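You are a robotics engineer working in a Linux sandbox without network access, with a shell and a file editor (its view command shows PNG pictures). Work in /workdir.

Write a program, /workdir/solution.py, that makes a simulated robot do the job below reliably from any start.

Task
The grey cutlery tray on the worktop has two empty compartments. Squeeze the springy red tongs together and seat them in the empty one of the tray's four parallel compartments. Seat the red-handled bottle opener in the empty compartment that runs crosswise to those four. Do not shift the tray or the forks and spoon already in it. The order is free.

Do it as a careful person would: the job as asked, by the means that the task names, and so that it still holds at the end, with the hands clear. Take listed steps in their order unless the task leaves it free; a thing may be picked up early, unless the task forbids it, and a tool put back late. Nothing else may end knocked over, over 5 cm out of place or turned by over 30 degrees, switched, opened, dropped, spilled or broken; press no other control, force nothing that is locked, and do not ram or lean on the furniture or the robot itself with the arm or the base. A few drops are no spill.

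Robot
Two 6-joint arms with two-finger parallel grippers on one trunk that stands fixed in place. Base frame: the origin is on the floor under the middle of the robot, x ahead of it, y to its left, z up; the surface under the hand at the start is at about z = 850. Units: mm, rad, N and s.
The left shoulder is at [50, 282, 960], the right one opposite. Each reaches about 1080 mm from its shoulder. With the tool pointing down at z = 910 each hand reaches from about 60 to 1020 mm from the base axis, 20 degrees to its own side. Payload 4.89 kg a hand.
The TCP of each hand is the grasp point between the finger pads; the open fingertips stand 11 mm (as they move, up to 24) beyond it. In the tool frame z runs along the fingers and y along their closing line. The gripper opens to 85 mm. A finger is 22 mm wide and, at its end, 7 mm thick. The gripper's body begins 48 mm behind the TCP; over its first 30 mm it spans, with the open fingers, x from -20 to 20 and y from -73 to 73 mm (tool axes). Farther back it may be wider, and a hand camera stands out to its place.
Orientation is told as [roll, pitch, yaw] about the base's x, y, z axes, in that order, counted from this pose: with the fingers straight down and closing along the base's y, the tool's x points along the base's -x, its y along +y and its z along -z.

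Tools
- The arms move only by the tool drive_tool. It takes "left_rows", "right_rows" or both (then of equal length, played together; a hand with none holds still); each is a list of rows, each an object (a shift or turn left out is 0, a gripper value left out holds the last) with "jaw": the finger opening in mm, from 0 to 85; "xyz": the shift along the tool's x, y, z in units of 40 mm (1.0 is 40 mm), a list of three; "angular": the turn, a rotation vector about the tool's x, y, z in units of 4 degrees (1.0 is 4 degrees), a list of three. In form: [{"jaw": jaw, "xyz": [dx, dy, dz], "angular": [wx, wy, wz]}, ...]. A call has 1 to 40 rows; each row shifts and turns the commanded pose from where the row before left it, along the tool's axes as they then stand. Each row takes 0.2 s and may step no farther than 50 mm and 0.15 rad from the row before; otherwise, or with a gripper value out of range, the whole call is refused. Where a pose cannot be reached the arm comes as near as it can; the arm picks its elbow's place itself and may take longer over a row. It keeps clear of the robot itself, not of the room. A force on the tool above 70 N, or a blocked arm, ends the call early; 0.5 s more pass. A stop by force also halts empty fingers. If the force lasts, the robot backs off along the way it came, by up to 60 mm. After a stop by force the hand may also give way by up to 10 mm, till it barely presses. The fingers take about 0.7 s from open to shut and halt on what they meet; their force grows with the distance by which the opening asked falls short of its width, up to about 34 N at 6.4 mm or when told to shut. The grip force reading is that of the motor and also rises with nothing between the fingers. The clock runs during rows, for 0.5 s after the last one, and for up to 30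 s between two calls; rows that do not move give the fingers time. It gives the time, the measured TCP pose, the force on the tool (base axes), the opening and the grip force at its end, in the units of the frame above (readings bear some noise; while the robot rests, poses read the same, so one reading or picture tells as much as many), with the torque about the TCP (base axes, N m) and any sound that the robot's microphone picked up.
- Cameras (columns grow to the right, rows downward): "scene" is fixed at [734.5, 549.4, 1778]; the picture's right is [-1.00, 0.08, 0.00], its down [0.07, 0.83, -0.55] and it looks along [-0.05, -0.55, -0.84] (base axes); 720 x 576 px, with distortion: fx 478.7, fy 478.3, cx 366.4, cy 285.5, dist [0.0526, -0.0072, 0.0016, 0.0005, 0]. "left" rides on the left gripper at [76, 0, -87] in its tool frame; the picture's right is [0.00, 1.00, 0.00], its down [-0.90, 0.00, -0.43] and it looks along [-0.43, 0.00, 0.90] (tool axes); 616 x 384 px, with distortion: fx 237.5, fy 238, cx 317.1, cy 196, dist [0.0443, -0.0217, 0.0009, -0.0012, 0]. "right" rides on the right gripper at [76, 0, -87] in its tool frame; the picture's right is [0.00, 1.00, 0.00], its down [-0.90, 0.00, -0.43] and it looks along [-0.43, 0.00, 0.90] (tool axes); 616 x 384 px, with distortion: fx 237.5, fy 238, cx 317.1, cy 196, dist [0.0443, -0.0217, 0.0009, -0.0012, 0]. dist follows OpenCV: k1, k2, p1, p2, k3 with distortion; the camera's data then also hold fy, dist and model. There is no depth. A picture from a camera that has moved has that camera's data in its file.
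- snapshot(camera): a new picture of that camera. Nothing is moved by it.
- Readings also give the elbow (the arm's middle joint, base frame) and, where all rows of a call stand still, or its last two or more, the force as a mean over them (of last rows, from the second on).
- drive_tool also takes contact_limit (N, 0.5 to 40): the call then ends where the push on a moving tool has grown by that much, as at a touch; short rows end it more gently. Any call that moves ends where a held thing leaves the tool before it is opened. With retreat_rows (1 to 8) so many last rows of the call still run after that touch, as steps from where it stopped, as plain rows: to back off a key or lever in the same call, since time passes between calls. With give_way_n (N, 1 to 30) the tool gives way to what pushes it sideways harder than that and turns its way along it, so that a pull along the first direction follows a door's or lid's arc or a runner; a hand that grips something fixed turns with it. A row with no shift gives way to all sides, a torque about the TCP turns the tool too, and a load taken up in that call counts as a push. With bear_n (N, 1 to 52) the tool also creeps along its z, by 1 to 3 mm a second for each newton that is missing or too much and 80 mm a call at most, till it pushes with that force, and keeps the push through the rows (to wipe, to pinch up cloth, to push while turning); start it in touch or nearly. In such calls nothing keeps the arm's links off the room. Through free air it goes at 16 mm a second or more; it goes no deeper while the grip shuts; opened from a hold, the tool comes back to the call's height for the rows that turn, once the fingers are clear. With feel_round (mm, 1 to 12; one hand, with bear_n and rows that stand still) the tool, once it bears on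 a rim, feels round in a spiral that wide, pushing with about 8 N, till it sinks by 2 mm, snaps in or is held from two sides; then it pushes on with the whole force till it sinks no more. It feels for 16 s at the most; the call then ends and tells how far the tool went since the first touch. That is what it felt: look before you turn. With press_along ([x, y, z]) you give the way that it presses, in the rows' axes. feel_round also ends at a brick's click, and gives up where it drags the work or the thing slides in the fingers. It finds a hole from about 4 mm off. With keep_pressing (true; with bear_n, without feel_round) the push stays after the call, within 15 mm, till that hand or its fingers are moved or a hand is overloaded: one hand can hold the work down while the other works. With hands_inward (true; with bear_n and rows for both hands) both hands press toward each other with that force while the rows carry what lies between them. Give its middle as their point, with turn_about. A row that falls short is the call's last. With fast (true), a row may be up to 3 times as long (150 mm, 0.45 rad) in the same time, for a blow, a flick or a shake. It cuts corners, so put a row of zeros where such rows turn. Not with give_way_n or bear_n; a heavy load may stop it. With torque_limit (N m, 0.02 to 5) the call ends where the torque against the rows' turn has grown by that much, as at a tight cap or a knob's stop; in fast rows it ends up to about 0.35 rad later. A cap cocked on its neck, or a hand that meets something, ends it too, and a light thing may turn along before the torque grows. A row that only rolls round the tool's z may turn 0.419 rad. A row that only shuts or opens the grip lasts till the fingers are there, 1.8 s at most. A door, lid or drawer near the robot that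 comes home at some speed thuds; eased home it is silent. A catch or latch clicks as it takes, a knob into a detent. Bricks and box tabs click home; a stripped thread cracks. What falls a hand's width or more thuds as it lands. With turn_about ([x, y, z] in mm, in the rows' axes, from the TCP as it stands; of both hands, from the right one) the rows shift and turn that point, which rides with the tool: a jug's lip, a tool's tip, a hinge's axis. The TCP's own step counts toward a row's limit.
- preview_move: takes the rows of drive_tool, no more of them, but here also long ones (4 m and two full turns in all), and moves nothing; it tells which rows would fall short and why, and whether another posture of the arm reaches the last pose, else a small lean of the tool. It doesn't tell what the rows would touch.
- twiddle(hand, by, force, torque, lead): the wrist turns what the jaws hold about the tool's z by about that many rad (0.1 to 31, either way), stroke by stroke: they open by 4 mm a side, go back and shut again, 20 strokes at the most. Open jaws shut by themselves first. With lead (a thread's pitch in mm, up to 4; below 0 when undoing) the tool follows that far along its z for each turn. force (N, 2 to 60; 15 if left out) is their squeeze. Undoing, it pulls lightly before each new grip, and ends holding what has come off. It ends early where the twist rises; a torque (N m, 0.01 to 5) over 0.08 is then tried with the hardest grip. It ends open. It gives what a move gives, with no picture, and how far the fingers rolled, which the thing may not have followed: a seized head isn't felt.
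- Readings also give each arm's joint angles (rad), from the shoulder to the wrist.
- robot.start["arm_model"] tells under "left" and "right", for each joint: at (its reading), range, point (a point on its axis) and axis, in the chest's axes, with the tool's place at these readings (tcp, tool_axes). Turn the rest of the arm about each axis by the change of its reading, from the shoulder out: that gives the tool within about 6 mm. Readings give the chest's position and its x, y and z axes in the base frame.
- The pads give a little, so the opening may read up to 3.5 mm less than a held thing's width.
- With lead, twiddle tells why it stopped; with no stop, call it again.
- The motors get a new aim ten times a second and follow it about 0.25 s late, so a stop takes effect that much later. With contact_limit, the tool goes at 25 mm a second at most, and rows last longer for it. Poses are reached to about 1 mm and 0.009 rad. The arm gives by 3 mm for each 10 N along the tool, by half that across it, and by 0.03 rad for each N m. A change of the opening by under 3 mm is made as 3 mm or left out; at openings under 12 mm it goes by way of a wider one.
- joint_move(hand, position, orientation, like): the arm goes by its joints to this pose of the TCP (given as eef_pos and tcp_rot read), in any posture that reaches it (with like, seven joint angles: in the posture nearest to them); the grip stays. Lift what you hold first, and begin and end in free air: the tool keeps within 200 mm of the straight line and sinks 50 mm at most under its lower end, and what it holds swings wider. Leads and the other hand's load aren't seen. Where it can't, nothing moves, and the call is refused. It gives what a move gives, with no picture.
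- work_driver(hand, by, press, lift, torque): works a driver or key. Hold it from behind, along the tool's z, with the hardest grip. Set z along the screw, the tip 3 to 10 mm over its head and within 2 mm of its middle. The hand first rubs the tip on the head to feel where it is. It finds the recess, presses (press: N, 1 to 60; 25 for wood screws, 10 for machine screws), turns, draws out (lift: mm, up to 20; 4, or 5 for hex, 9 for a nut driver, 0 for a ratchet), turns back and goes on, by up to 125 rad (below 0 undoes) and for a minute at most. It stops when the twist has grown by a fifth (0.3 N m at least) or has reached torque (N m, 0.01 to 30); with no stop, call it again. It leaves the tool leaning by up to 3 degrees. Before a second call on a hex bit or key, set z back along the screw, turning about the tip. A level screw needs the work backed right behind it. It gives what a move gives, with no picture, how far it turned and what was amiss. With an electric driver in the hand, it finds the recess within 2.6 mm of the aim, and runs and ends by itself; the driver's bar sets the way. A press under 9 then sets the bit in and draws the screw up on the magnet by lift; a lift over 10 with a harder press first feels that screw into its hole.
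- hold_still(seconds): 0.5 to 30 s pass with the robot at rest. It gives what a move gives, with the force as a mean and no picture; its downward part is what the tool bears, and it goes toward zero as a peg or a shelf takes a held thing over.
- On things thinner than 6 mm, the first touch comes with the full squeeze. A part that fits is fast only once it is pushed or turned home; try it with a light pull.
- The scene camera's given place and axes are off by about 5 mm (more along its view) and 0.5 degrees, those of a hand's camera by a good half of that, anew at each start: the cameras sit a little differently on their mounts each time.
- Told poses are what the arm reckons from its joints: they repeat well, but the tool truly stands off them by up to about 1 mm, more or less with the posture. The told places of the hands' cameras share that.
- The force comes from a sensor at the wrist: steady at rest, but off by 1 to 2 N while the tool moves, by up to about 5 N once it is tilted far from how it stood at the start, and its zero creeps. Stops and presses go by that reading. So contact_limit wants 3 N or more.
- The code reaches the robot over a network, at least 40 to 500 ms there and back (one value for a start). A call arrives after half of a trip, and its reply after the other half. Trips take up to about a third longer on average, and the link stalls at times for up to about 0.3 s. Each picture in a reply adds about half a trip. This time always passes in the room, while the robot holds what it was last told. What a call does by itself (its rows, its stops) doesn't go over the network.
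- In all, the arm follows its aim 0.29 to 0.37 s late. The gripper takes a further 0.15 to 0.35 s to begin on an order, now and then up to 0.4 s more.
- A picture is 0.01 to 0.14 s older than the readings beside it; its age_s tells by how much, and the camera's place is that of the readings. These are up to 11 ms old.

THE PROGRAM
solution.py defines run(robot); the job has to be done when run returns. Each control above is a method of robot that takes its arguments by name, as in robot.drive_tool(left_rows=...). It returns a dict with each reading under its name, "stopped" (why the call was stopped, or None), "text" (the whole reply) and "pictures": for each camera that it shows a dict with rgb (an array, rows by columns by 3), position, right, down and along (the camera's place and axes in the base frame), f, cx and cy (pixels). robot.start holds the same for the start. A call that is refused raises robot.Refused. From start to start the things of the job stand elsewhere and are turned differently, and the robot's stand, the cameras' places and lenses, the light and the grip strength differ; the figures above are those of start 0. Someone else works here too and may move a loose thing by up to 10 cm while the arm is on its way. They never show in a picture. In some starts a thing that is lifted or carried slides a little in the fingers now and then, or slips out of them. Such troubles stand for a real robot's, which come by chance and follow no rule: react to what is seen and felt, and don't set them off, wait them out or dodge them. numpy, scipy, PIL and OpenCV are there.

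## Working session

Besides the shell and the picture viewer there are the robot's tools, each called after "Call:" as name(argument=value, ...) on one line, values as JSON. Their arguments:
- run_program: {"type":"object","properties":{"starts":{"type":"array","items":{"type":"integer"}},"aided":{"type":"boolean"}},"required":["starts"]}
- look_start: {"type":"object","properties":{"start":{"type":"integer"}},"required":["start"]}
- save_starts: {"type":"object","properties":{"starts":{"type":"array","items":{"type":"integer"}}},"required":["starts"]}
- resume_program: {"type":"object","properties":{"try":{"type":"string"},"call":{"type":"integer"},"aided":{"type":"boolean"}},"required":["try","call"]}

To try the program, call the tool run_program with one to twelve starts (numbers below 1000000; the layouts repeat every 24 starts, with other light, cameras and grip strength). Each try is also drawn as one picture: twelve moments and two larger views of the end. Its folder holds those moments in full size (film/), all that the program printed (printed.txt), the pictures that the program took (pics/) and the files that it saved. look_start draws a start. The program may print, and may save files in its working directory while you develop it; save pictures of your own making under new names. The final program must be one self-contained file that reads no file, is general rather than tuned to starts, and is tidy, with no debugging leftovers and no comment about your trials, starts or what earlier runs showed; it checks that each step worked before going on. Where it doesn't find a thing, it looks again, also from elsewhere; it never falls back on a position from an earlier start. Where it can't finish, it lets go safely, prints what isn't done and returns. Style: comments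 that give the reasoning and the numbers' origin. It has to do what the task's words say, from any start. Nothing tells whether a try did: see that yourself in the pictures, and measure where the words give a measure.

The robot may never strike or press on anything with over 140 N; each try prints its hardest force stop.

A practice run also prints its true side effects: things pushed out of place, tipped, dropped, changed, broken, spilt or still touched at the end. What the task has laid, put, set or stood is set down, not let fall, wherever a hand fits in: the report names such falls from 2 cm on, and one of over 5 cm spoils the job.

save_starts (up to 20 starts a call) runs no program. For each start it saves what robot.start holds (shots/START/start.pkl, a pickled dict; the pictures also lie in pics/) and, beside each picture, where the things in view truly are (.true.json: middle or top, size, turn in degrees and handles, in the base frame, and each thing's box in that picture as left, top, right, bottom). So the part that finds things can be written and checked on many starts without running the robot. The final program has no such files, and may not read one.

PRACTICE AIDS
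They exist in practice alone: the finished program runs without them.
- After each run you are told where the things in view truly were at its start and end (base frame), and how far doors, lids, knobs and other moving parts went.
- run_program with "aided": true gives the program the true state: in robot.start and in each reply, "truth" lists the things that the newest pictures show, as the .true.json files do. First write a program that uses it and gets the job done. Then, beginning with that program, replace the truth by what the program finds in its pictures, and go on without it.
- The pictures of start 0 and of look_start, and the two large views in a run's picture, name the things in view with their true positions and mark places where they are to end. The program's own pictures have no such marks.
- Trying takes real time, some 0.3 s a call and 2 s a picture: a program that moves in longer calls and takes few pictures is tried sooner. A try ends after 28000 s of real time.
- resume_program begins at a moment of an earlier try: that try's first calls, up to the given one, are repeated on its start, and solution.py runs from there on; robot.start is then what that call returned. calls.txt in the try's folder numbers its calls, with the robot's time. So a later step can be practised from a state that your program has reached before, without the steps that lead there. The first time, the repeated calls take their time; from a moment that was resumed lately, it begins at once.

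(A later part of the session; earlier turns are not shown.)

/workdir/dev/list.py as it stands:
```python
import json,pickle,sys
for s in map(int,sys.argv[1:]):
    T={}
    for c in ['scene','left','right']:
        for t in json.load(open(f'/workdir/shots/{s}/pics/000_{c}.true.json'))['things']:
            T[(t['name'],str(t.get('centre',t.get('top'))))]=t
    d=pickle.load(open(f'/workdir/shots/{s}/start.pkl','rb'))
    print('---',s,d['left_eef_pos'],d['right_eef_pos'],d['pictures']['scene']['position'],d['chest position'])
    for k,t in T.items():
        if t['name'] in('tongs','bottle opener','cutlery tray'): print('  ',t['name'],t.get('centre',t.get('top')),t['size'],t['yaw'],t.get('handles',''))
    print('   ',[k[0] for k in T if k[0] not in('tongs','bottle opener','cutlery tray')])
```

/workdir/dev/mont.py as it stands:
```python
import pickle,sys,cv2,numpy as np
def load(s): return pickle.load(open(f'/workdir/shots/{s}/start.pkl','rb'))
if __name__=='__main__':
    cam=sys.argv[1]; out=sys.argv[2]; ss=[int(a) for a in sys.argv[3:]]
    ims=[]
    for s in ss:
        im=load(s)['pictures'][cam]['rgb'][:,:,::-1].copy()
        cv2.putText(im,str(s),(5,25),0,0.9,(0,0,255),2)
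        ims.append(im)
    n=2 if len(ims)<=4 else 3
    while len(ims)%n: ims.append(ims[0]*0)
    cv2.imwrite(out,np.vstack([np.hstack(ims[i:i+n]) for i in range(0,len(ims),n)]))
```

View /workdir/dev/m0.png

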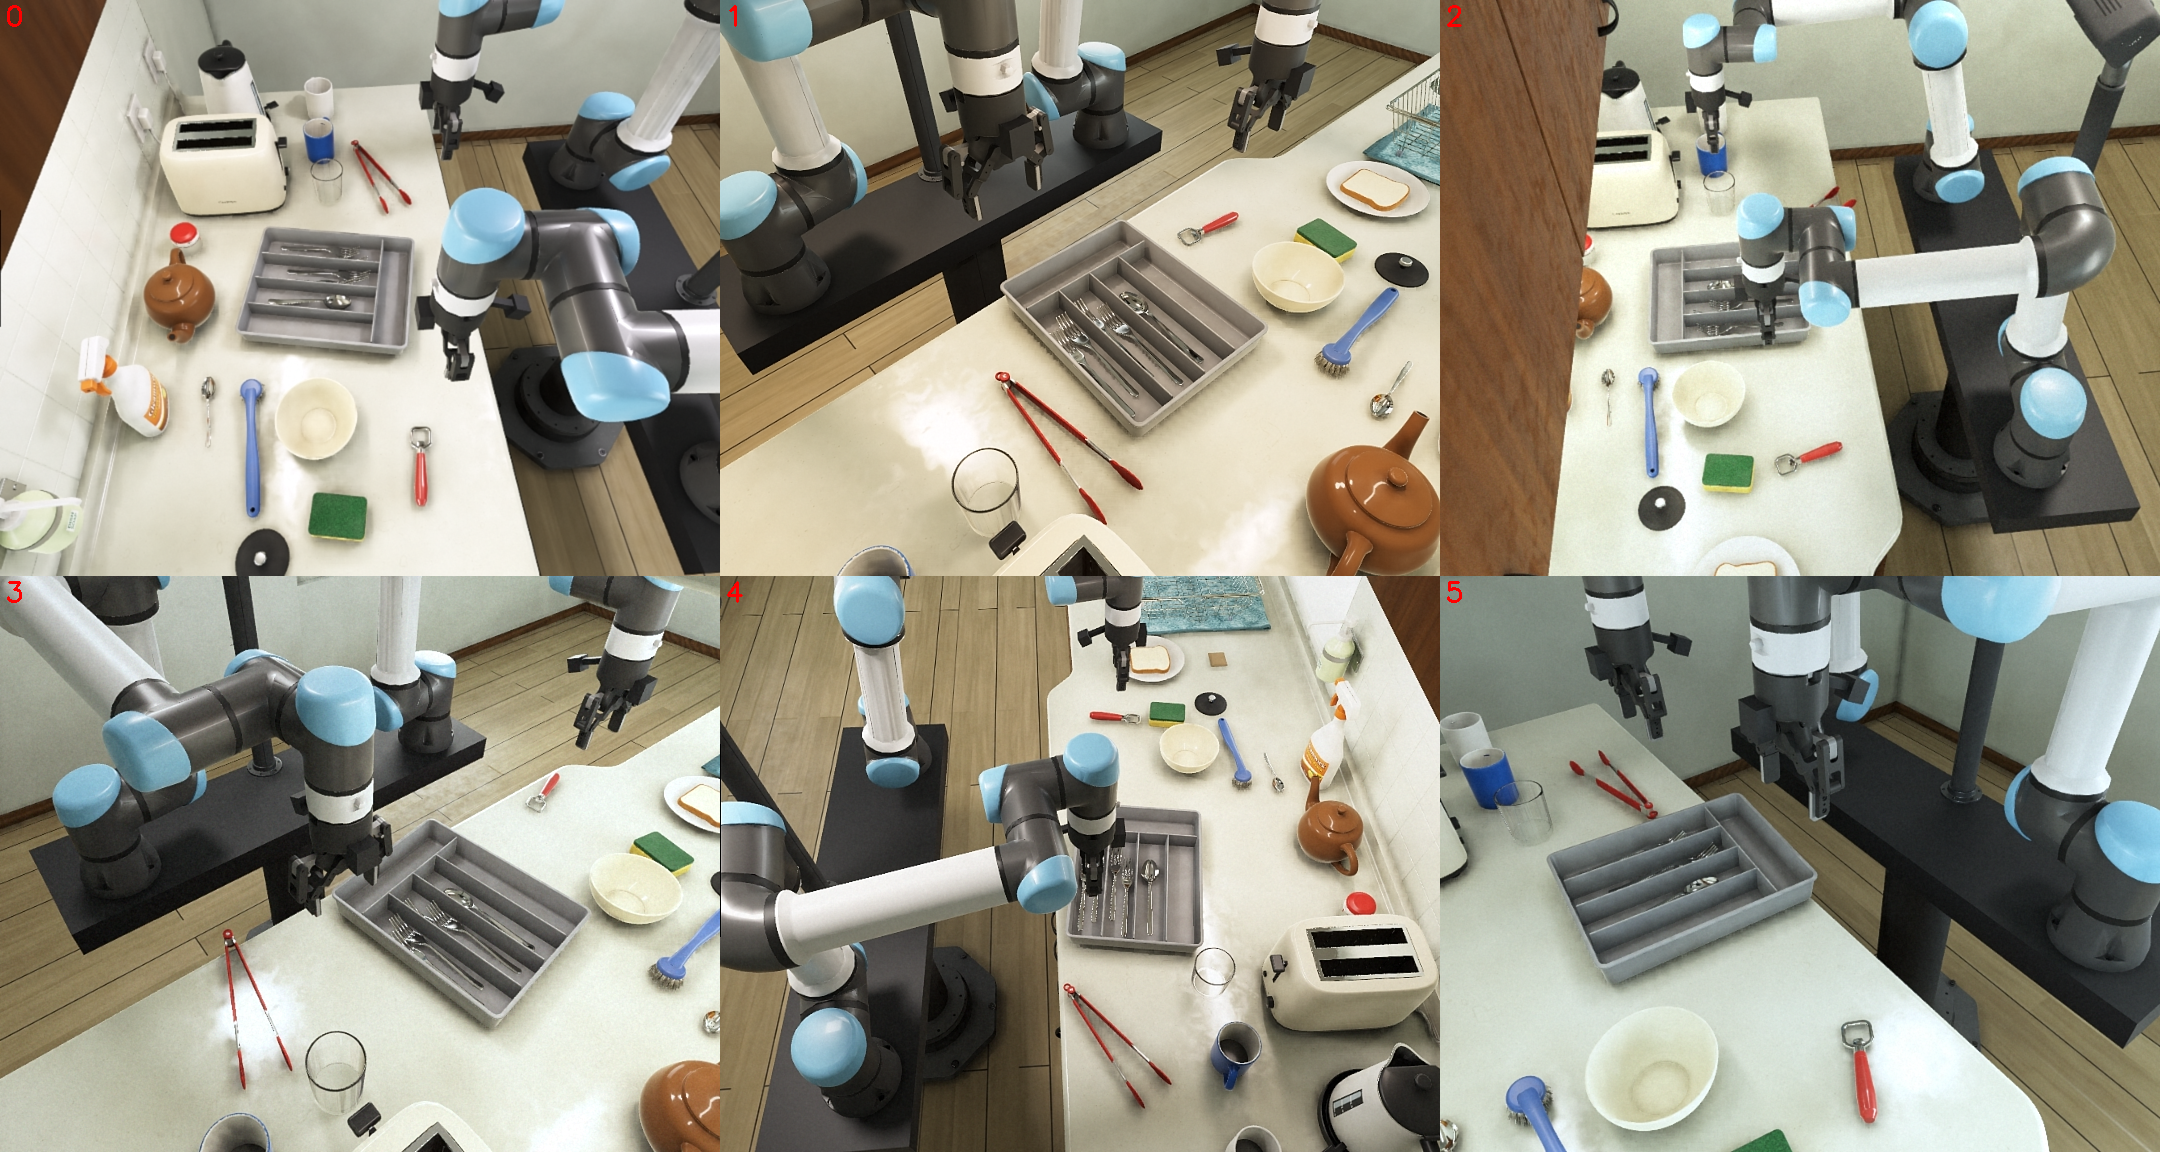

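View /workdir/dev/m1.png

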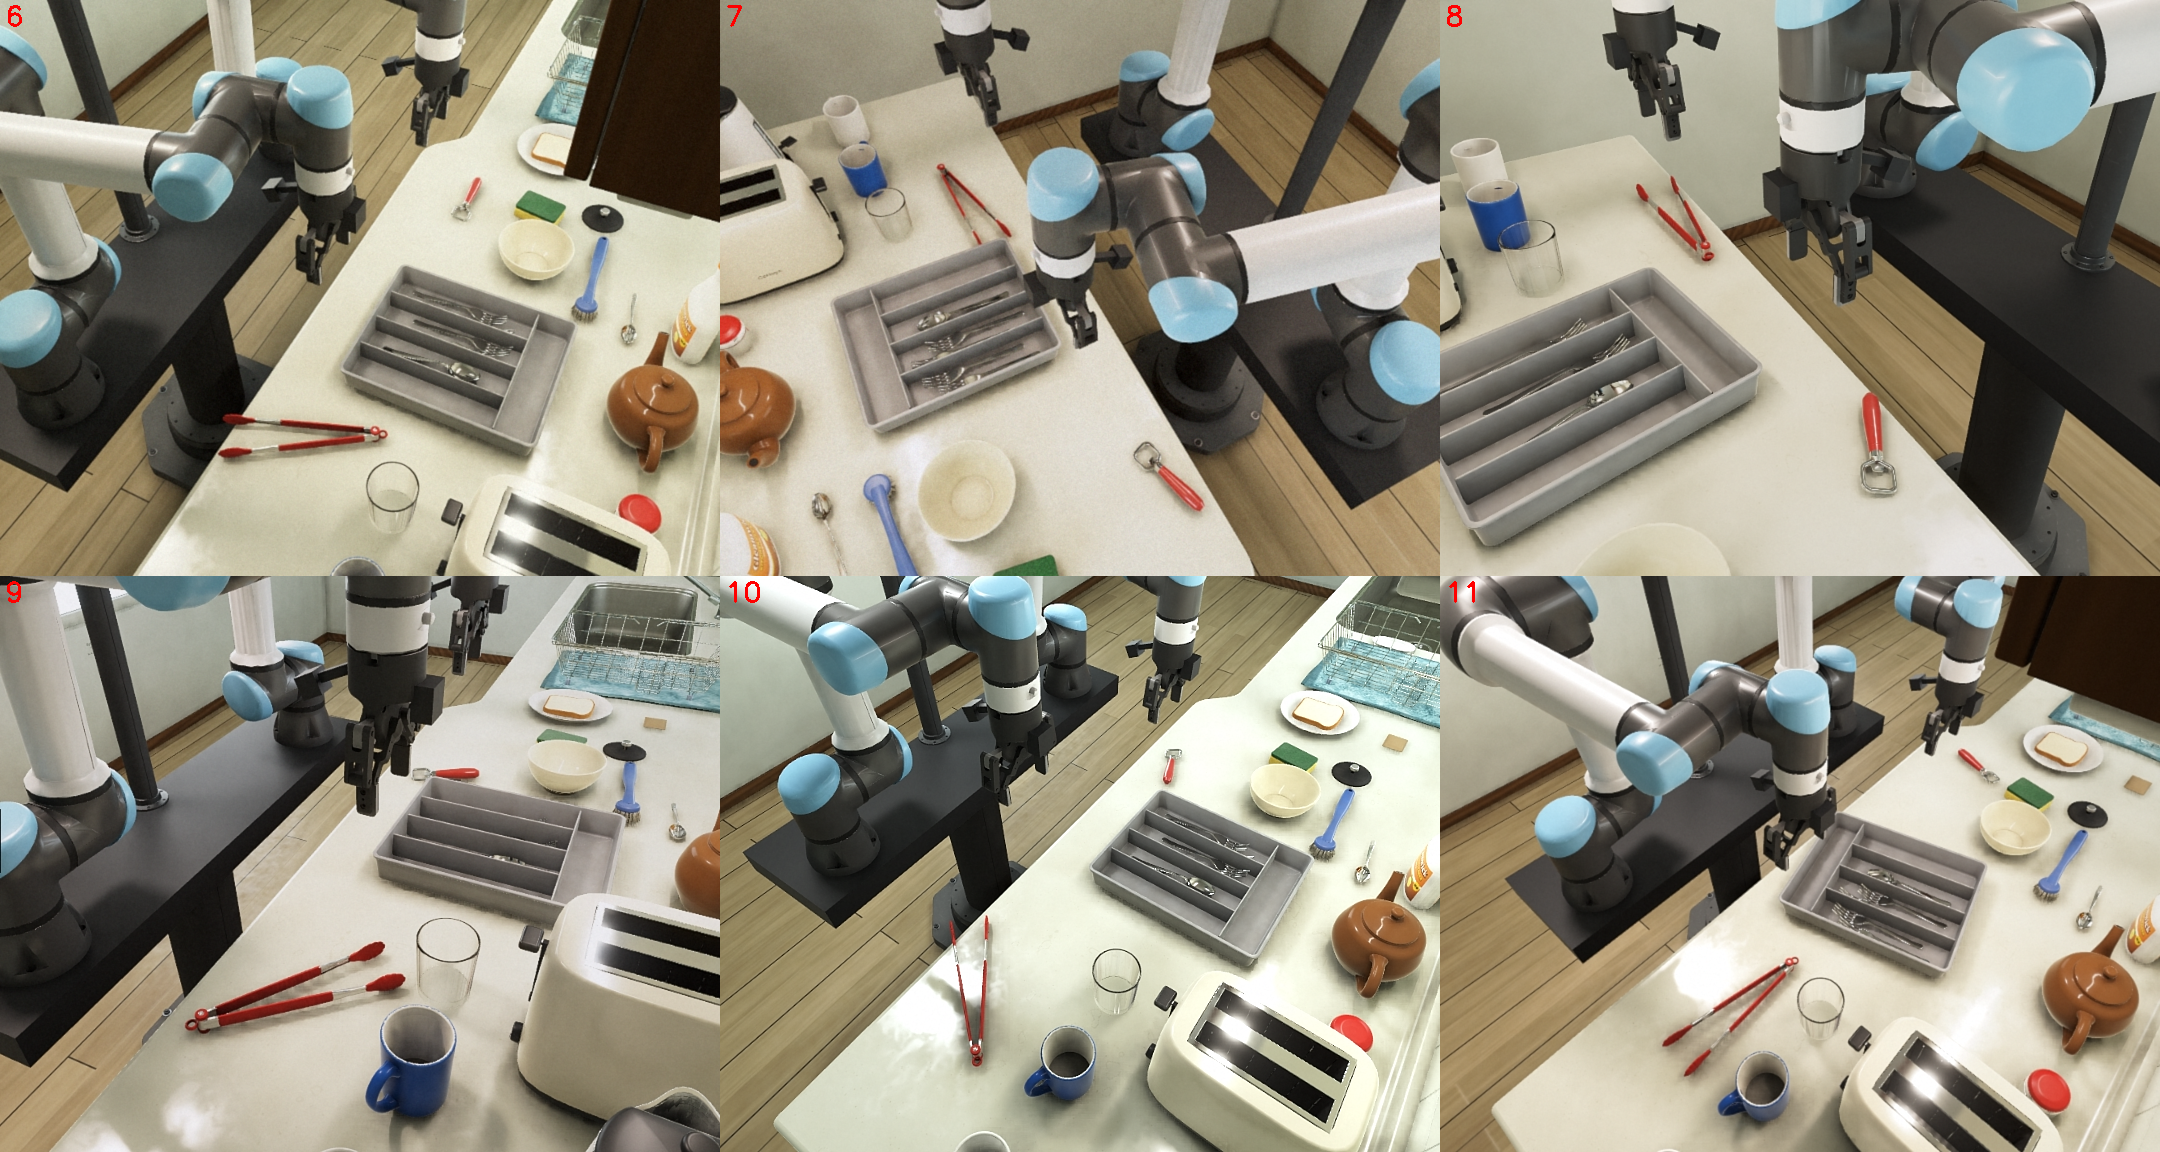

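View /workdir/dev/m2.png

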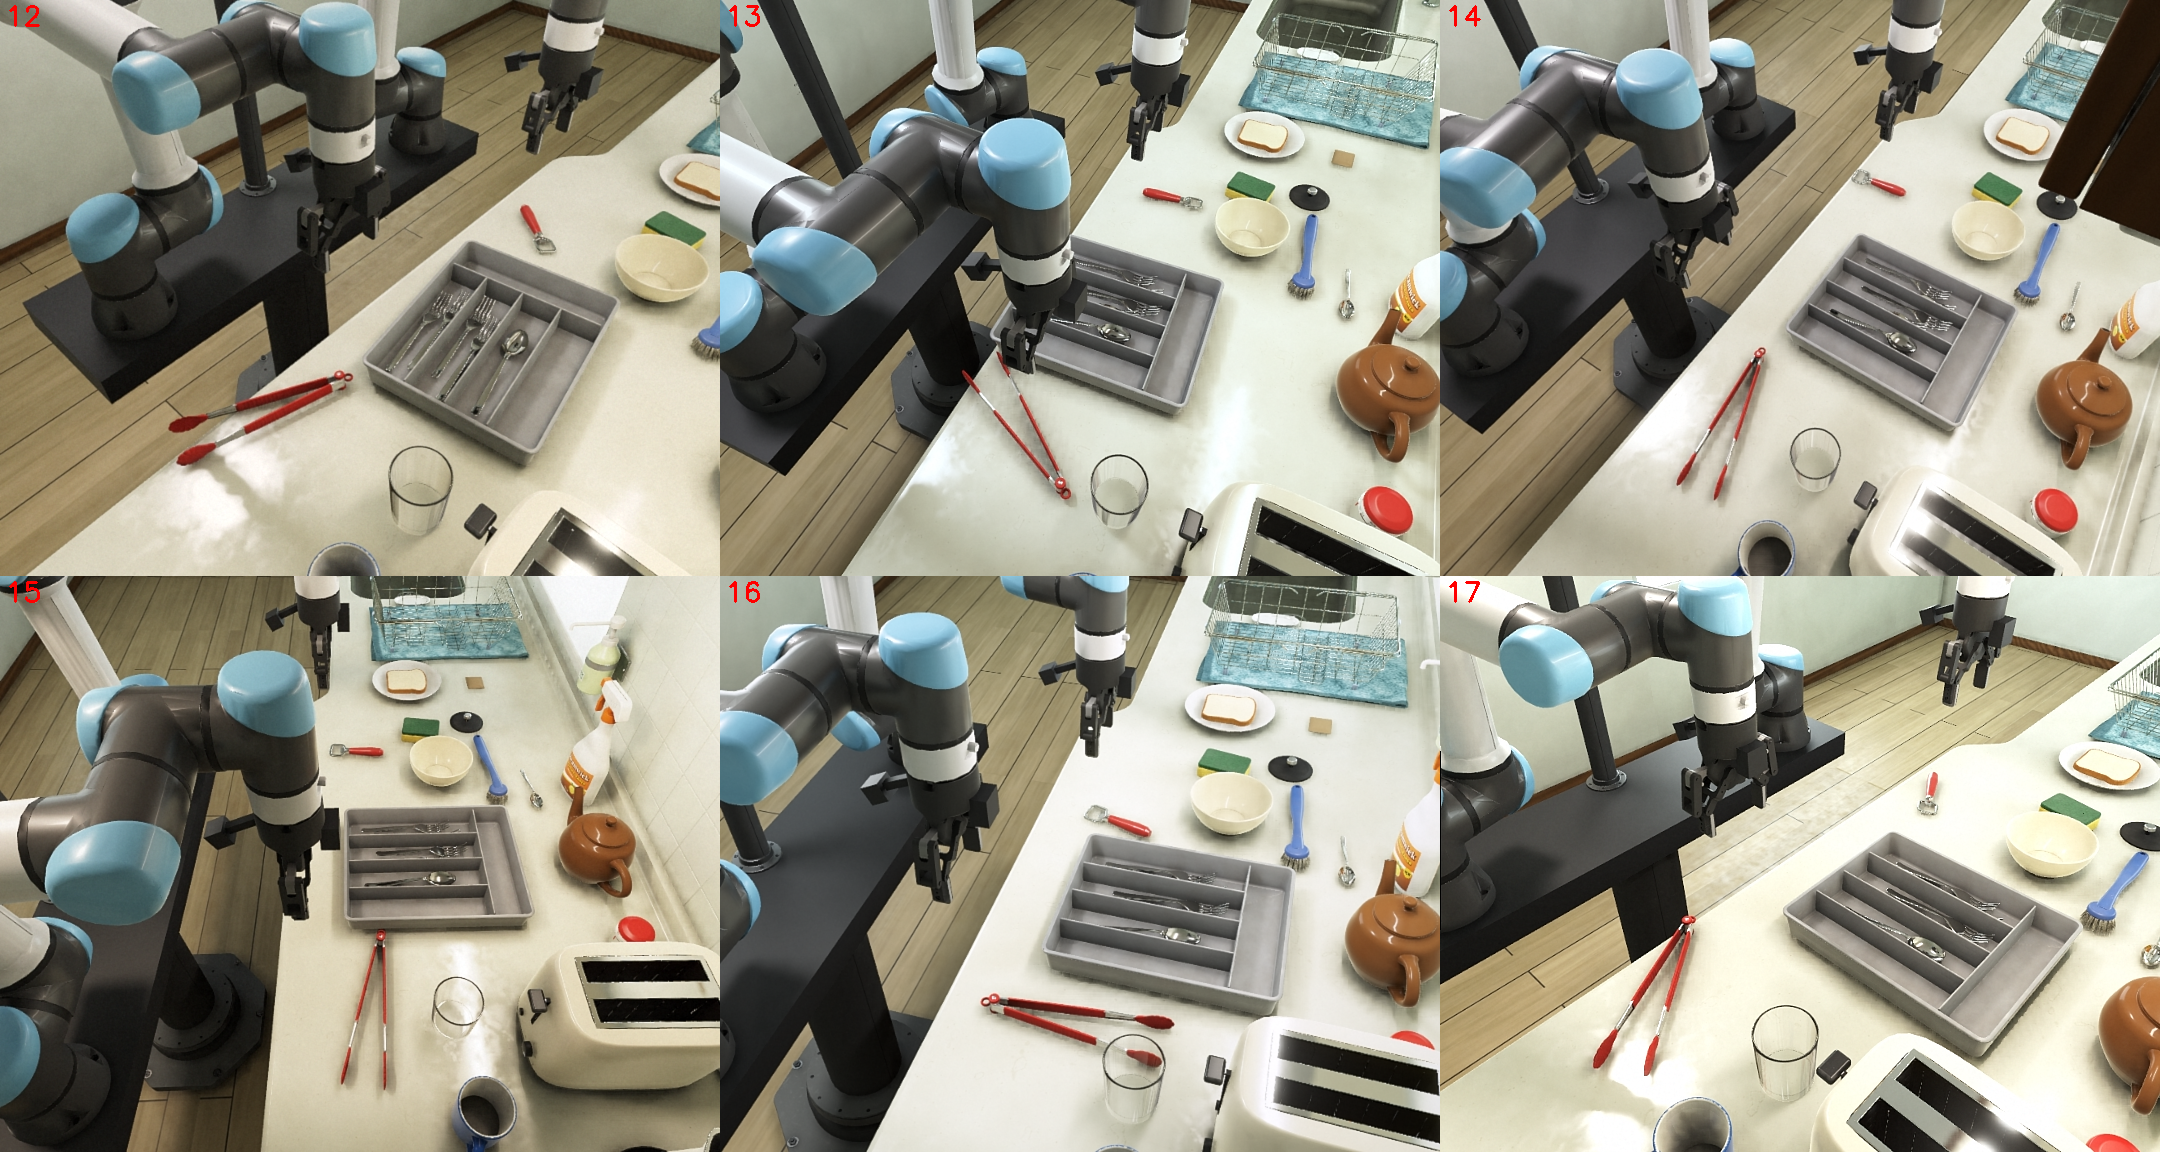

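Call:
save_starts(starts=[20,21,22,23,24,25,48,49])

```text
shots/20: start.pkl, pics/000_scene.true.json, pics/000_right.true.json, pics/000_left.true.json
shots/21: start.pkl, pics/000_scene.true.json, pics/000_right.true.json, pics/000_left.true.json
shots/22: start.pkl, pics/000_scene.true.json, pics/000_right.true.json, pics/000_left.true.json
shots/23: start.pkl, pics/000_scene.true.json, pics/000_right.true.json, pics/000_left.true.json
shots/24: start.pkl, pics/000_scene.true.json, pics/000_right.true.json, pics/000_left.true.json
shots/25: start.pkl, pics/000_scene.true.json, pics/000_right.true.json, pics/000_left.true.json
shots/48: start.pkl, pics/000_scene.true.json, pics/000_right.true.json, pics/000_left.true.json
shots/49: start.pkl, pics/000_scene.true.json, pics/000_right.true.json, pics/000_left.true.json
```

```bash
cd /workdir; python3 dev/list.py 20 21 22 23 24 25 | grep -v "\['"; python3 - <<'E'
import sys; sys.path.insert(0,'dev')
from mont import *
np.set_printoptions(precision=3,suppress=True,linewidth=200)
for s in list(range(8))+[24,25,48,49]:
    d=load(s)
    for h in ['left','right']:
        p=d['pictures'][h]
        print(s,h,p['rgb'].shape,p['f'],p['cx'],p['cy'],p['dist'],p['position']-d[h+'_eef_pos'],p['along'],d[h+'_tcp_rot'])
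E
python3 dev/mont.py right dev/m0.png 1 2 3 6 7 9 13 15 16
```

```text
--- 20 [623.8, 202.1, 1113.0] [488.3, -274.2, 1123.6] [ 692.8 -783.3 1706.3] [0.1, -0.0, 960.0]
   tongs [513.0, -477.0, 865.0] [269.0, 45.0, 30.0] 93.0 [[529.0, -508.0, 865.0]]
   cutlery tray [570.0, -137.0, 854.0] [58.0, 266.0] -87.0 
   bottle opener [625.0, 295.0, 862.0] [140.0, 41.0, 23.0] -98.0 [[630.0, 326.0, 861.0]]
   cutlery tray [736.0, -27.0, 854.0] [262.0, 56.0] -87.0 
   cutlery tray [598.0, -33.0, 875.0] [290.0, 360.0, 50.0] -87.0 
--- 21 [576.5, 383.6, 1083.1] [551.7, -98.6, 1078.3] [ 209.7  858.9 1486.8] [-0.1, -0.0, 960.1]
   tongs [516.0, -286.0, 865.0] [269.0, 45.0, 30.0] 119.0 [[544.0, -306.0, 865.0]]
   cutlery tray [587.0, 149.0, 854.0] [58.0, 266.0] 87.0 
   bottle opener [416.0, 445.0, 862.0] [140.0, 41.0, 23.0] 101.0 [[422.0, 414.0, 861.0]]
   cutlery tray [411.0, 55.0, 854.0] [262.0, 56.0] 87.0 
   cutlery tray [549.0, 49.0, 875.0] [290.0, 360.0, 50.0] 87.0 
--- 22 [463.6, 99.2, 1175.6] [507.0, -238.7, 1165.9] [ 894.  -635.8 1799.2] [-0.1, 0.0, 960.1]
   tongs [606.0, -523.0, 865.0] [269.0, 45.0, 30.0] -94.0 [[594.0, -490.0, 865.0]]
   cutlery tray [685.0, -28.0, 854.0] [58.0, 266.0] 54.0 
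   bottle opener [598.0, 273.0, 862.0] [140.0, 41.0, 23.0] -95.0 [[601.0, 304.0, 861.0]]
   cutlery tray [487.0, -12.0, 854.0] [262.0, 56.0] 54.0 
   cutlery tray [599.0, -92.0, 875.0] [290.0, 360.0, 50.0] 54.0 
--- 23 [513.5, 224.8, 1167.9] [539.1, -151.8, 1077.5] [  922.4 -1009.4  1811.3] [-0.1, 0.1, 960.1]
   tongs [486.0, -426.0, 865.0] [269.0, 45.0, 30.0] 96.0 [[504.0, -456.0, 865.0]]
   cutlery tray [561.0, 132.0, 854.0] [58.0, 266.0] 85.0 
   bottle opener [406.0, 399.0, 862.0] [140.0, 41.0, 23.0] 66.0 [[393.0, 371.0, 861.0]]
   cutlery tray [382.0, 46.0, 854.0] [262.0, 56.0] 85.0 
   cutlery tray [519.0, 34.0, 875.0] [290.0, 360.0, 50.0] 85.0 
--- 24 [610.7, 255.6, 1119.4] [533.5, -171.7, 1169.7] [ 807.5  785.8 1485.9] [-0.0, -0.2, 960.0]
   tongs [622.0, -396.0, 865.0] [269.0, 45.0, 30.0] 111.0 [[647.0, -420.0, 865.0]]
   cutlery tray [825.0, 62.0, 854.0] [58.0, 266.0] 79.0 
   bottle opener [625.0, 356.0, 862.0] [140.0, 41.0, 23.0] -98.0 [[630.0, 387.0, 861.0]]
   cutlery tray [638.0, -6.0, 854.0] [262.0, 56.0] 79.0 
   cutlery tray [773.0, -32.0, 875.0] [290.0, 360.0, 50.0] 79.0 
--- 25 [607.4, 269.7, 1082.4] [529.1, -185.7, 1107.5] [ 951.9 -566.6 1548.9] [-0.2, 0.0, 959.9]
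   tongs [698.0, -251.0, 865.0] [269.0, 45.0, 30.0] 0.0 [[666.0, -265.0, 865.0]]
   cutlery tray [649.0, 65.0, 854.0] [58.0, 266.0] 87.0 
   bottle opener [547.0, 262.0, 862.0] [140.0, 41.0, 23.0] -102.0 [[554.0, 292.0, 861.0]]
   cutlery tray [472.0, -27.0, 854.0] [262.0, 56.0] 87.0 
   cutlery tray [610.0, -35.0, 875.0] [290.0, 360.0, 50.0] 87.0 
0 left (384, 616, 3) 237.5 317.1 196.0 [ 0.044 -0.022  0.001 -0.001  0.   ] [-75.7   0.5  87.6] [ 0.43  -0.    -0.903] [0.0, 0.0, 0.0]
0 right (384, 616, 3) 237.5 317.1 196.0 [ 0.044 -0.022  0.001 -0.001  0.   ] [-75.9   0.6  86.8] [ 0.429 -0.001 -0.903] [0.0, 0.002, -0.001]
1 left (384, 616, 3) 237.5 317.1 196.0 [ 0.044 -0.022  0.001 -0.001  0.   ] [-75.3   0.3  87.6] [ 0.429 -0.    -0.903] [0.0, 0.0, 0.0]
1 right (384, 616, 3) 237.5 317.1 196.0 [ 0.044 -0.022  0.001 -0.001  0.   ] [-75.3   0.1  86.6] [ 0.43   0.    -0.903] [0.0, 0.0, 0.0]
2 left (384, 616, 3) 237.5 317.1 196.0 [ 0.044 -0.022  0.001 -0.001  0.   ] [-76.7  -1.   87.9] [ 0.431 -0.    -0.902] [0.0, 0.0, 0.0]
2 right (384, 616, 3) 237.5 317.1 196.0 [ 0.044 -0.022  0.001 -0.001  0.   ] [-76.6  -1.   86.7] [ 0.43  -0.001 -0.903] [0.0, 0.0, -0.002]
3 left (384, 616, 3) 237.5 317.1 196.0 [ 0.044 -0.022  0.001 -0.001  0.   ] [-76.    1.3  87.8] [ 0.431  0.001 -0.902] [0.0, 0.0, 0.0]
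3 right (384, 616, 3) 237.5 317.1 196.0 [ 0.044 -0.022  0.001 -0.001  0.   ] [-76.2   1.3  86.8] [ 0.431  0.001 -0.902] [0.0, 0.0, 0.0]
4 left (384, 616, 3) 237.5 317.1 196.0 [ 0.044 -0.022  0.001 -0.001  0.   ] [-75.6   0.5  87.7] [ 0.43  -0.001 -0.903] [0.0, 0.0, 0.0]
4 right (384, 616, 3) 237.5 317.1 196.0 [ 0.044 -0.022  0.001 -0.001  0.   ] [-75.6   0.6  86.8] [ 0.428 -0.001 -0.903] [0.0, 0.001, -0.002]
5 left (384, 616, 3) 237.5 317.1 196.0 [ 0.044 -0.022  0.001 -0.001  0.   ] [-76.7   0.8  87.8] [ 0.431  0.001 -0.902] [0.0, 0.0, 0.0]
5 right (384, 616, 3) 237.5 317.1 196.0 [ 0.044 -0.022  0.001 -0.001  0.   ] [-77.1   0.8  86.7] [ 0.432 -0.001 -0.902] [-0.002, -0.002, 0.0]
6 left (384, 616, 3) 237.5 317.1 196.0 [ 0.044 -0.022  0.001 -0.001  0.   ] [-76.6  -1.1  87.7] [ 0.43  -0.001 -0.903] [0.0, 0.0, 0.0]
6 right (384, 616, 3) 237.5 317.1 196.0 [ 0.044 -0.022  0.001 -0.001  0.   ] [-76.5  -1.1  86.4] [ 0.431 -0.    -0.902] [0.0, 0.0, 0.0]
7 left (384, 616, 3) 237.5 317.1 196.0 [ 0.044 -0.022  0.001 -0.001  0.   ] [-76.3  -0.7  87.9] [ 0.431  0.001 -0.903] [0.0, 0.002, -0.002]
7 right (384, 616, 3) 237.5 317.1 196.0 [ 0.044 -0.022  0.001 -0.001  0.   ] [-76.3  -0.6  86.8] [ 0.43   0.    -0.902] [0.0, 0.002, -0.002]
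24 left (384, 616, 3) 237.5 317.1 196.0 [ 0.044 -0.022  0.001 -0.001  0.   ] [-75.6  -1.2  88.1] [ 0.43   0.001 -0.903] [0.002, 0.002, 0.0]
24 right (384, 616, 3) 237.5 317.1 196.0 [ 0.044 -0.022  0.001 -0.001  0.   ] [-76.   -1.4  86.8] [ 0.43   0.001 -0.903] [0.0, 0.002, 0.0]
25 left (384, 616, 3) 237.5 317.1 196.0 [ 0.044 -0.022  0.001 -0.001  0.   ] [-75.7   0.7  87.5] [ 0.433  0.001 -0.902] [0.0, -0.002, 0.0]
25 right (384, 616, 3) 237.5 317.1 196.0 [ 0.044 -0.022  0.001 -0.001  0.   ] [-76.3   0.7  86.6] [ 0.432  0.001 -0.902] [0.002, 0.0, 0.0]
48 left (384, 616, 3) 237.5 317.1 196.0 [ 0.044 -0.022  0.001 -0.001  0.   ] [-76.7   0.6  87.7] [ 0.43  -0.001 -0.903] [0.0, 0.0, 0.0]
48 right (384, 616, 3) 237.5 317.1 196.0 [ 0.044 -0.022  0.001 -0.001  0.   ] [-77.5   0.6  86.2] [ 0.431 -0.001 -0.902] [0.0, 0.0, 0.0]
49 left (384, 616, 3) 237.5 317.1 196.0 [ 0.044 -0.022  0.001 -0.001  0.   ] [-75.1   0.5  88.1] [ 0.43  -0.001 -0.903] [0.0, 0.0, 0.0]
49 right (384, 616, 3) 237.5 317.1 196.0 [ 0.044 -0.022  0.001 -0.001  0.   ] [-75.4   0.4  86.6] [ 0.433  0.001 -0.901] [0.001, -0.004, 0.0]
```

View /workdir/dev/m0.png

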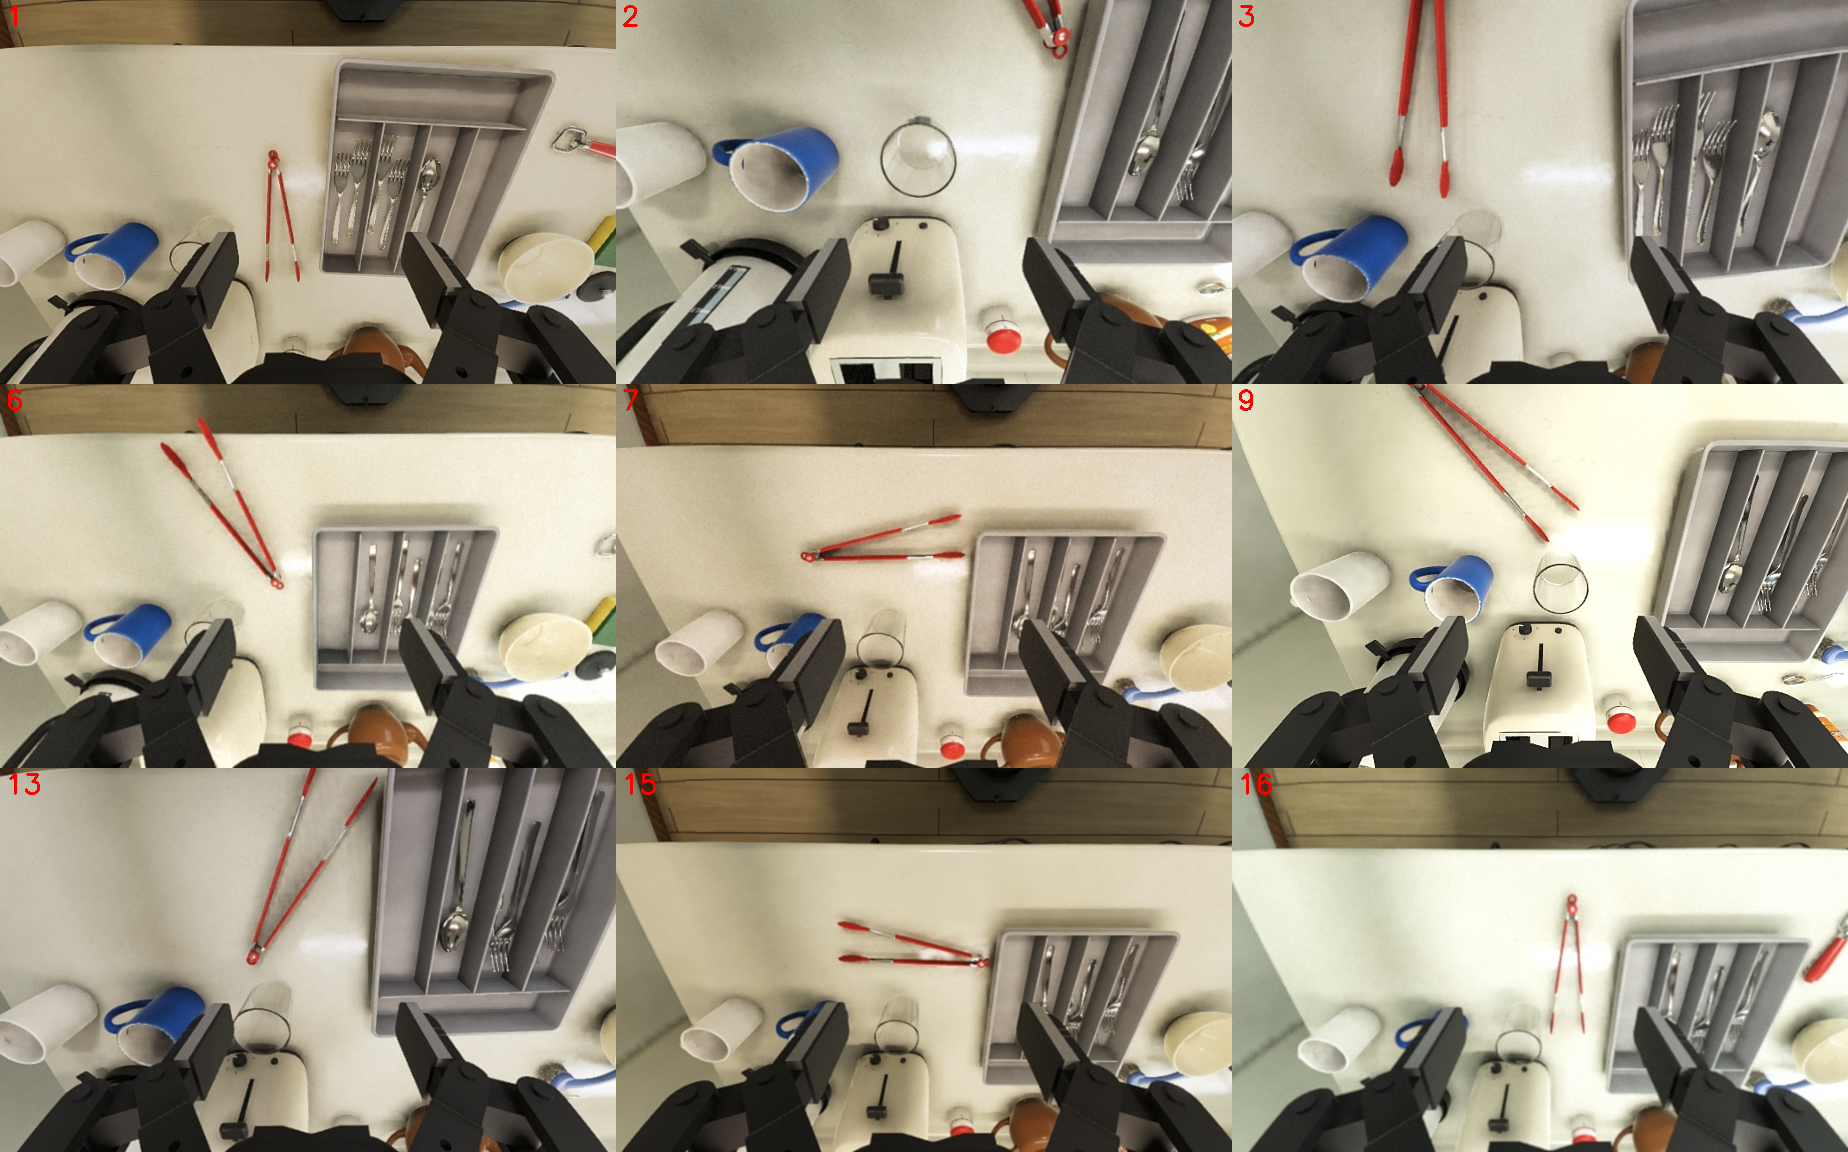

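```bash
cd /workdir; cat > dev/base.py <<'E'
import numpy as np, cv2, pickle, time
from scipy.spatial.transform import Rotation as Rot
np.set_printoptions(precision=2,suppress=True,linewidth=200)
R0=np.diag([-1.,1,-1])
def rot(yaw,pitch=0.):
    # pitch about the tool's own y
    return Rot.from_euler('z',yaw).as_matrix()@R0@Rot.from_euler('y',pitch).as_matrix()
class Arm:
    def __init__(s,robot,side):
        s.r=robot;s.side=side;s.take(robot.start)
    def take(s,d):
        s.d=d
        s.p=np.array(d[s.side+'_eef_pos']);s.R=Rot.from_euler('xyz',d[s.side+'_tcp_rot']).as_matrix()@R0
        s.w=d[s.side+'_grip_width'];s.F=np.array(d[s.side+'_contact_force']);s.q=d[s.side+'_joint angles']
    def rows(s,p,R,step=40,astep=.13,jaw=None):
        p=np.array(p,float);rv=Rot.from_matrix(s.R.T@R).as_rotvec()
        n=int(max(1,np.ceil(np.linalg.norm(p-s.p)/step),np.ceil(np.linalg.norm(rv)/astep)))
        rows=[];Rc=s.R
        for i in range(n):
            r={'xyz':list(map(float,Rc.T@(p-s.p)/n/40)),'angular':list(map(float,rv/n/np.radians(4)))}
            if jaw is not None:r['jaw']=jaw
            rows.append(r);Rc=Rc@Rot.from_rotvec(rv/n).as_matrix()
        return rows
    def go(s,p,R,step=40,astep=.13,jaw=None,**k):
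        rows=s.rows(p,R,step,astep,jaw)
        for i in range(0,len(rows),40):
            d=s.r.drive_tool(**{s.side+'_rows':rows[i:i+40]},**k);s.take(d)
            if d['stopped']:break
        print(s.side,'t',d['t'],'err',s.p-p,np.degrees(Rot.from_matrix(R.T@s.R).as_rotvec()),'F',s.F,'w',s.w,d[s.side+'_gripper_force'],d['stopped'],list(d.get('pictures',{})))
        return d
    def jaw(s,w,n=1):
        d=s.r.drive_tool(**{s.side+'_rows':[{'jaw':w}]*n});s.take(d)
        print('jaw',w,'t',d['t'],'w',s.w,'gf',d[s.side+'_gripper_force'],'F',s.F,s.p,d['stopped'])
        return d
LOG=[]
def snap(robot,cam,tag=''):
    d=robot.snapshot(camera=cam);LOG.append((tag,cam,d));return d
def save(): pickle.dump(LOG,open('log.pkl','wb'))
def find(truth,name,key='centre'):
    return [t for t in truth if t['name']==name and key in t]
E
cat dev/base.py > solution.py; cat >> solution.py <<'E'
def run(robot):
    R=Arm(robot,'right');L=Arm(robot,'left')
    tr=robot.start['truth'];print(type(tr));print(tr)
    tg=find(tr,'tongs')[0];ty=find(tr,'cutlery tray')[0];op=find(tr,'bottle opener')[0]
    d=L.go([560,400,1130],rot(0));print(d['text']);print(d.keys())
    c=np.array(ty['centre']);y=np.radians(ty['yaw']-90)
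    for yaw,h,pit in [(y,1150,0),(y,1120,.3),(y+np.pi/2,1120,.3),(y+np.pi/2,1030,0),(y,1030,0),(y-np.pi/2,1030,0),(y-np.pi/2,1120,.3)]:
        R.go([c[0],c[1],h],rot(yaw,pit));d=snap(robot,'right','tray')
    print(d['text']);print(d.keys())
    c=np.array(tg['centre']);y=np.radians(tg['yaw']+8-180)
    for yaw,h,pit,off in [(y,1050,0,0),(y,980,.3,0),(y,960,0,0),(y+np.pi/2,1000,0,0),(y+np.pi/2,980,0,-60),(y+np.pi,1000,0,0)]:
        R.go([c[0]+off*np.cos(yaw),c[1]+off*np.sin(yaw),h],rot(yaw,pit));d=snap(robot,'right','tongs')
    c=np.array(op['centre']);y=np.radians(op['yaw'])
    for yaw,h,pit,off in [(y,1050,0,0),(y,940,0,0),(y+np.pi/2,940,0,0),(y+np.pi/2,940,0,-60),(y+np.pi,940,0,0)]:
        L.go([c[0]+off*np.cos(yaw),c[1]+off*np.sin(yaw),h],rot(yaw,pit));d=snap(robot,'left','opener')
    save()
E
```

```text
(no output)
```

Call:
run_program(starts=[0], aided=true)

```text
start 0: the program ran to its end; ended at 46 s after 37 calls; force stops 0; side effects: none; picture: runs/003_start0/film.png
truly, at the start (base frame, mm): tongs middle [622.0, -396.0, 865.0], turned 111.0 degrees; cutlery tray top [825.0, 62.0, 854.0], turned 79.0 degrees; bottle opener middle [625.0, 356.0, 862.0], turned -98.0 degrees; cutlery tray top [638.0, -6.0, 854.0], turned 79.0 degrees; cereal bowl middle [810.0, 270.0, 884.0], turned -90.0 degrees; sponge middle [780.0, 430.0, 866.0]; fork middle [779.0, -123.0, 865.0], turned 169.0 degrees; fork middle [795.0, -155.0, 865.0], turned 169.0 degrees; fork middle [779.0, -82.0, 865.0], turned 169.0 degrees; tumbler middle [765.0, -340.0, 896.0], turned -90.0 degrees; cutlery tray middle [773.0, -32.0, 875.0], turned 79.0 degrees; fork middle [819.0, -62.0, 865.0], turned 169.0 degrees; spoon middle [823.0, -8.0, 863.0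], turned 171.0 degrees; dish brush middle [935.0, 290.0, 870.0], turned -87.0 degrees
truly, at the end (base frame, mm): tongs middle [622.0, -396.0, 865.0], turned 111.0 degrees; cutlery tray top [825.0, 62.0, 854.0], turned 79.0 degrees; bottle opener middle [625.0, 356.0, 862.0], turned -98.0 degrees; cutlery tray top [638.0, -6.0, 854.0], turned 79.0 degrees; sponge middle [780.0, 430.0, 866.0]; tumbler middle [765.0, -340.0, 896.0], turned -90.0 degrees; cereal bowl middle [810.0, 270.0, 884.0], turned -90.0 degrees; mug middle [775.0, -510.0, 897.0], turned -110.0 degrees; toaster browning dial middle [871.0, -400.0, 888.0], turned to 100.0 degrees (shut 0.0, open 250.0); toaster cancel button middle [875.0, -340.0, 888.0], slid to -0.0 (shut 0.0, open 2.0); fork middle [795.0, -155.0, 865.0], turned 169.0 degrees; sink plug middle [910.0, 480.0, 863.0], turned -90.0 degrees; dish brush middle [935.0, 290.0, 870.0], turned -87.0 degrees; fork middle [779.0, -123.0, 865.0], turned 169.0 degrees; mug middle [780.0, -690.0, 897.0], turned -75.0 degrees; slice of bread middle [759.0, 660.0, 863.0]
truly, parts that move: toaster cancel button slides from 0 (shut) to 2 (open) mm: -0 at the start, -0 to -0 on the way, -0 at the end; toaster browning dial turns from 0 (shut) to 250 (open) degrees: 100 at the start, 100 to 100 on the way, 100 at the end; toaster lever slides from 0 (shut) to 76 (open) mm: -0 at the start, -0 to -0 on the way, -0 at the end
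, -0.1]
right_moment: [-0.03, 0.05, 0.02]
right_grip_width: 85.2
right_gripper_force: 0.1
right_joint angles: [0.188, 0.019, 0.0, 1.564, 1.583, 1.571, 0.19]
right_elbow: [67.0, -411.8, 1385.0]
left joints allow a turn about the tool's z of: [2.793, -3.142]
chest position: [-0.0, 0.1, 960.1]
chest axes: [[1.0, 0.0001, 0.0001], [-0.0001, 1.0, 0.0], [-0.0001, 0.0, 1.0]]
dict_keys(['stopped', 'text', 't', 'left_eef_pos', 'left_tcp_rot', 'left_contact_force', 'left_moment', 'left_grip_width', 'left_gripper_force', 'left_joint angles', 'left_elbow', 'right_eef_pos', 'right_tcp_rot', 'right_contact_force', 'right_moment', 'right_grip_width', 'right_gripper_force', 'right_joint angles', 'right_elbow', "left joints allow a turn about the tool's z of", 'chest position', 'chest axes', 'truth', 'pictures'])
right t 4.1 err [-5.  -3.  -0.7] [-0.   -0.23 -0.11] F [-0.2 -0.3  0.9] w 85.2 0.1 None []
right t 5.2 err [-5.5 -3.8 27.5] [  0.02 -16.96  -0.11] F [0.3 0.  0.1] w 85.2 0.0 None []
right t 6.2 err [-6.8 -4.2 25.9] [-13.58 -13.13  85.8 ] F [0.1 0.2 0.7] w 85.2 0.1 None []
right t 9.5 err [ 0.4 -0.3 -1.2] [ 0.12  0.17 -0.3 ] F [0.1 0.4 0.5] w 85.2 0.1 None []
right t 13.0 err [ 0.2 -0.1  0.1] [0.11 0.   0.12] F [ 0.1 -0.2  0.7] w 85.2 0.1 None []
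right t 16.5 err [ 0.3 -0.1  0.1] [-0.11  0.   -0.16] F [-0.1  0.3 -0.1] w 85.2 0.0 None []
right t 17.9 err [-0.1  0.   0.3] [-0.04  0.11  0.12] F [0. 0. 0.] w 85.2 0.0 None []
taken
dict_keys(['stopped', 'text', 'taken', 'truth', 'pictures'])
right t 21.0 err [-0.2 -0.3 -0.8] [-0.12  0.29  0.19] F [0.4 0.5 0.6] w 85.2 0.1 None []
right t 22.5 err [ 0.6 -0.5  0.3] [ 0.17 -0.17  0.02] F [0.2 0.5 0.4] w 85.2 0.1 None []
right t 24.0 err [0.  0.3 0. ] [ 0.    0.23 -0.09] F [-0.3 -0.1  0.4] w 85.2 0.1 None []
right t 27.4 err [-0.7  0.4  0.6] [ 0.11 -0.   -0.16] F [ 0.7 -0.1 -0.4] w 85.2 0.1 None []
right t 28.7 err [0.28 0.89 0.4 ] [ 0.11 -0.17 -0.05] F [0.1 0.3 0.6] w 85.2 0.0 None []
right t 32.2 err [ 0.6 -0.6 -1.3] [-0.11 -0.17 -0.06] F [-0.3 -0.2 -0.3] w 85.2 0.0 None []
left t 35.9 err [ 0.5  0.5 -0.1] [ 0.17  0.34 -0.08] F [-0.8 -0.2  0.1] w 85.2 0.1 None []
left t 37.4 err [ 0.5 -0.4  0.4] [ 0.11 -0.23 -0.2 ] F [-0.4 -0.3  0.1] w 85.2 0.0 None []
left t 40.8 err [ 0.1 -0.5  0.2] [ 0.   -0.11  0.08] F [-0.7 -0.1  0.1] w 85.2 0.0 None []
left t 42.1 err [ 0.12  0.55 -0.7 ] [ 0.11 -0.29  0.08] F [-0.8 -0.3 -0.2] w 85.2 0.0 None []
left t 45.6 err [-0.4 -0.5 -0.1] [-0.29 -0.06  0.07] F [-0.8 -0.2  0.2] w 85.2 0.0 None []
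```

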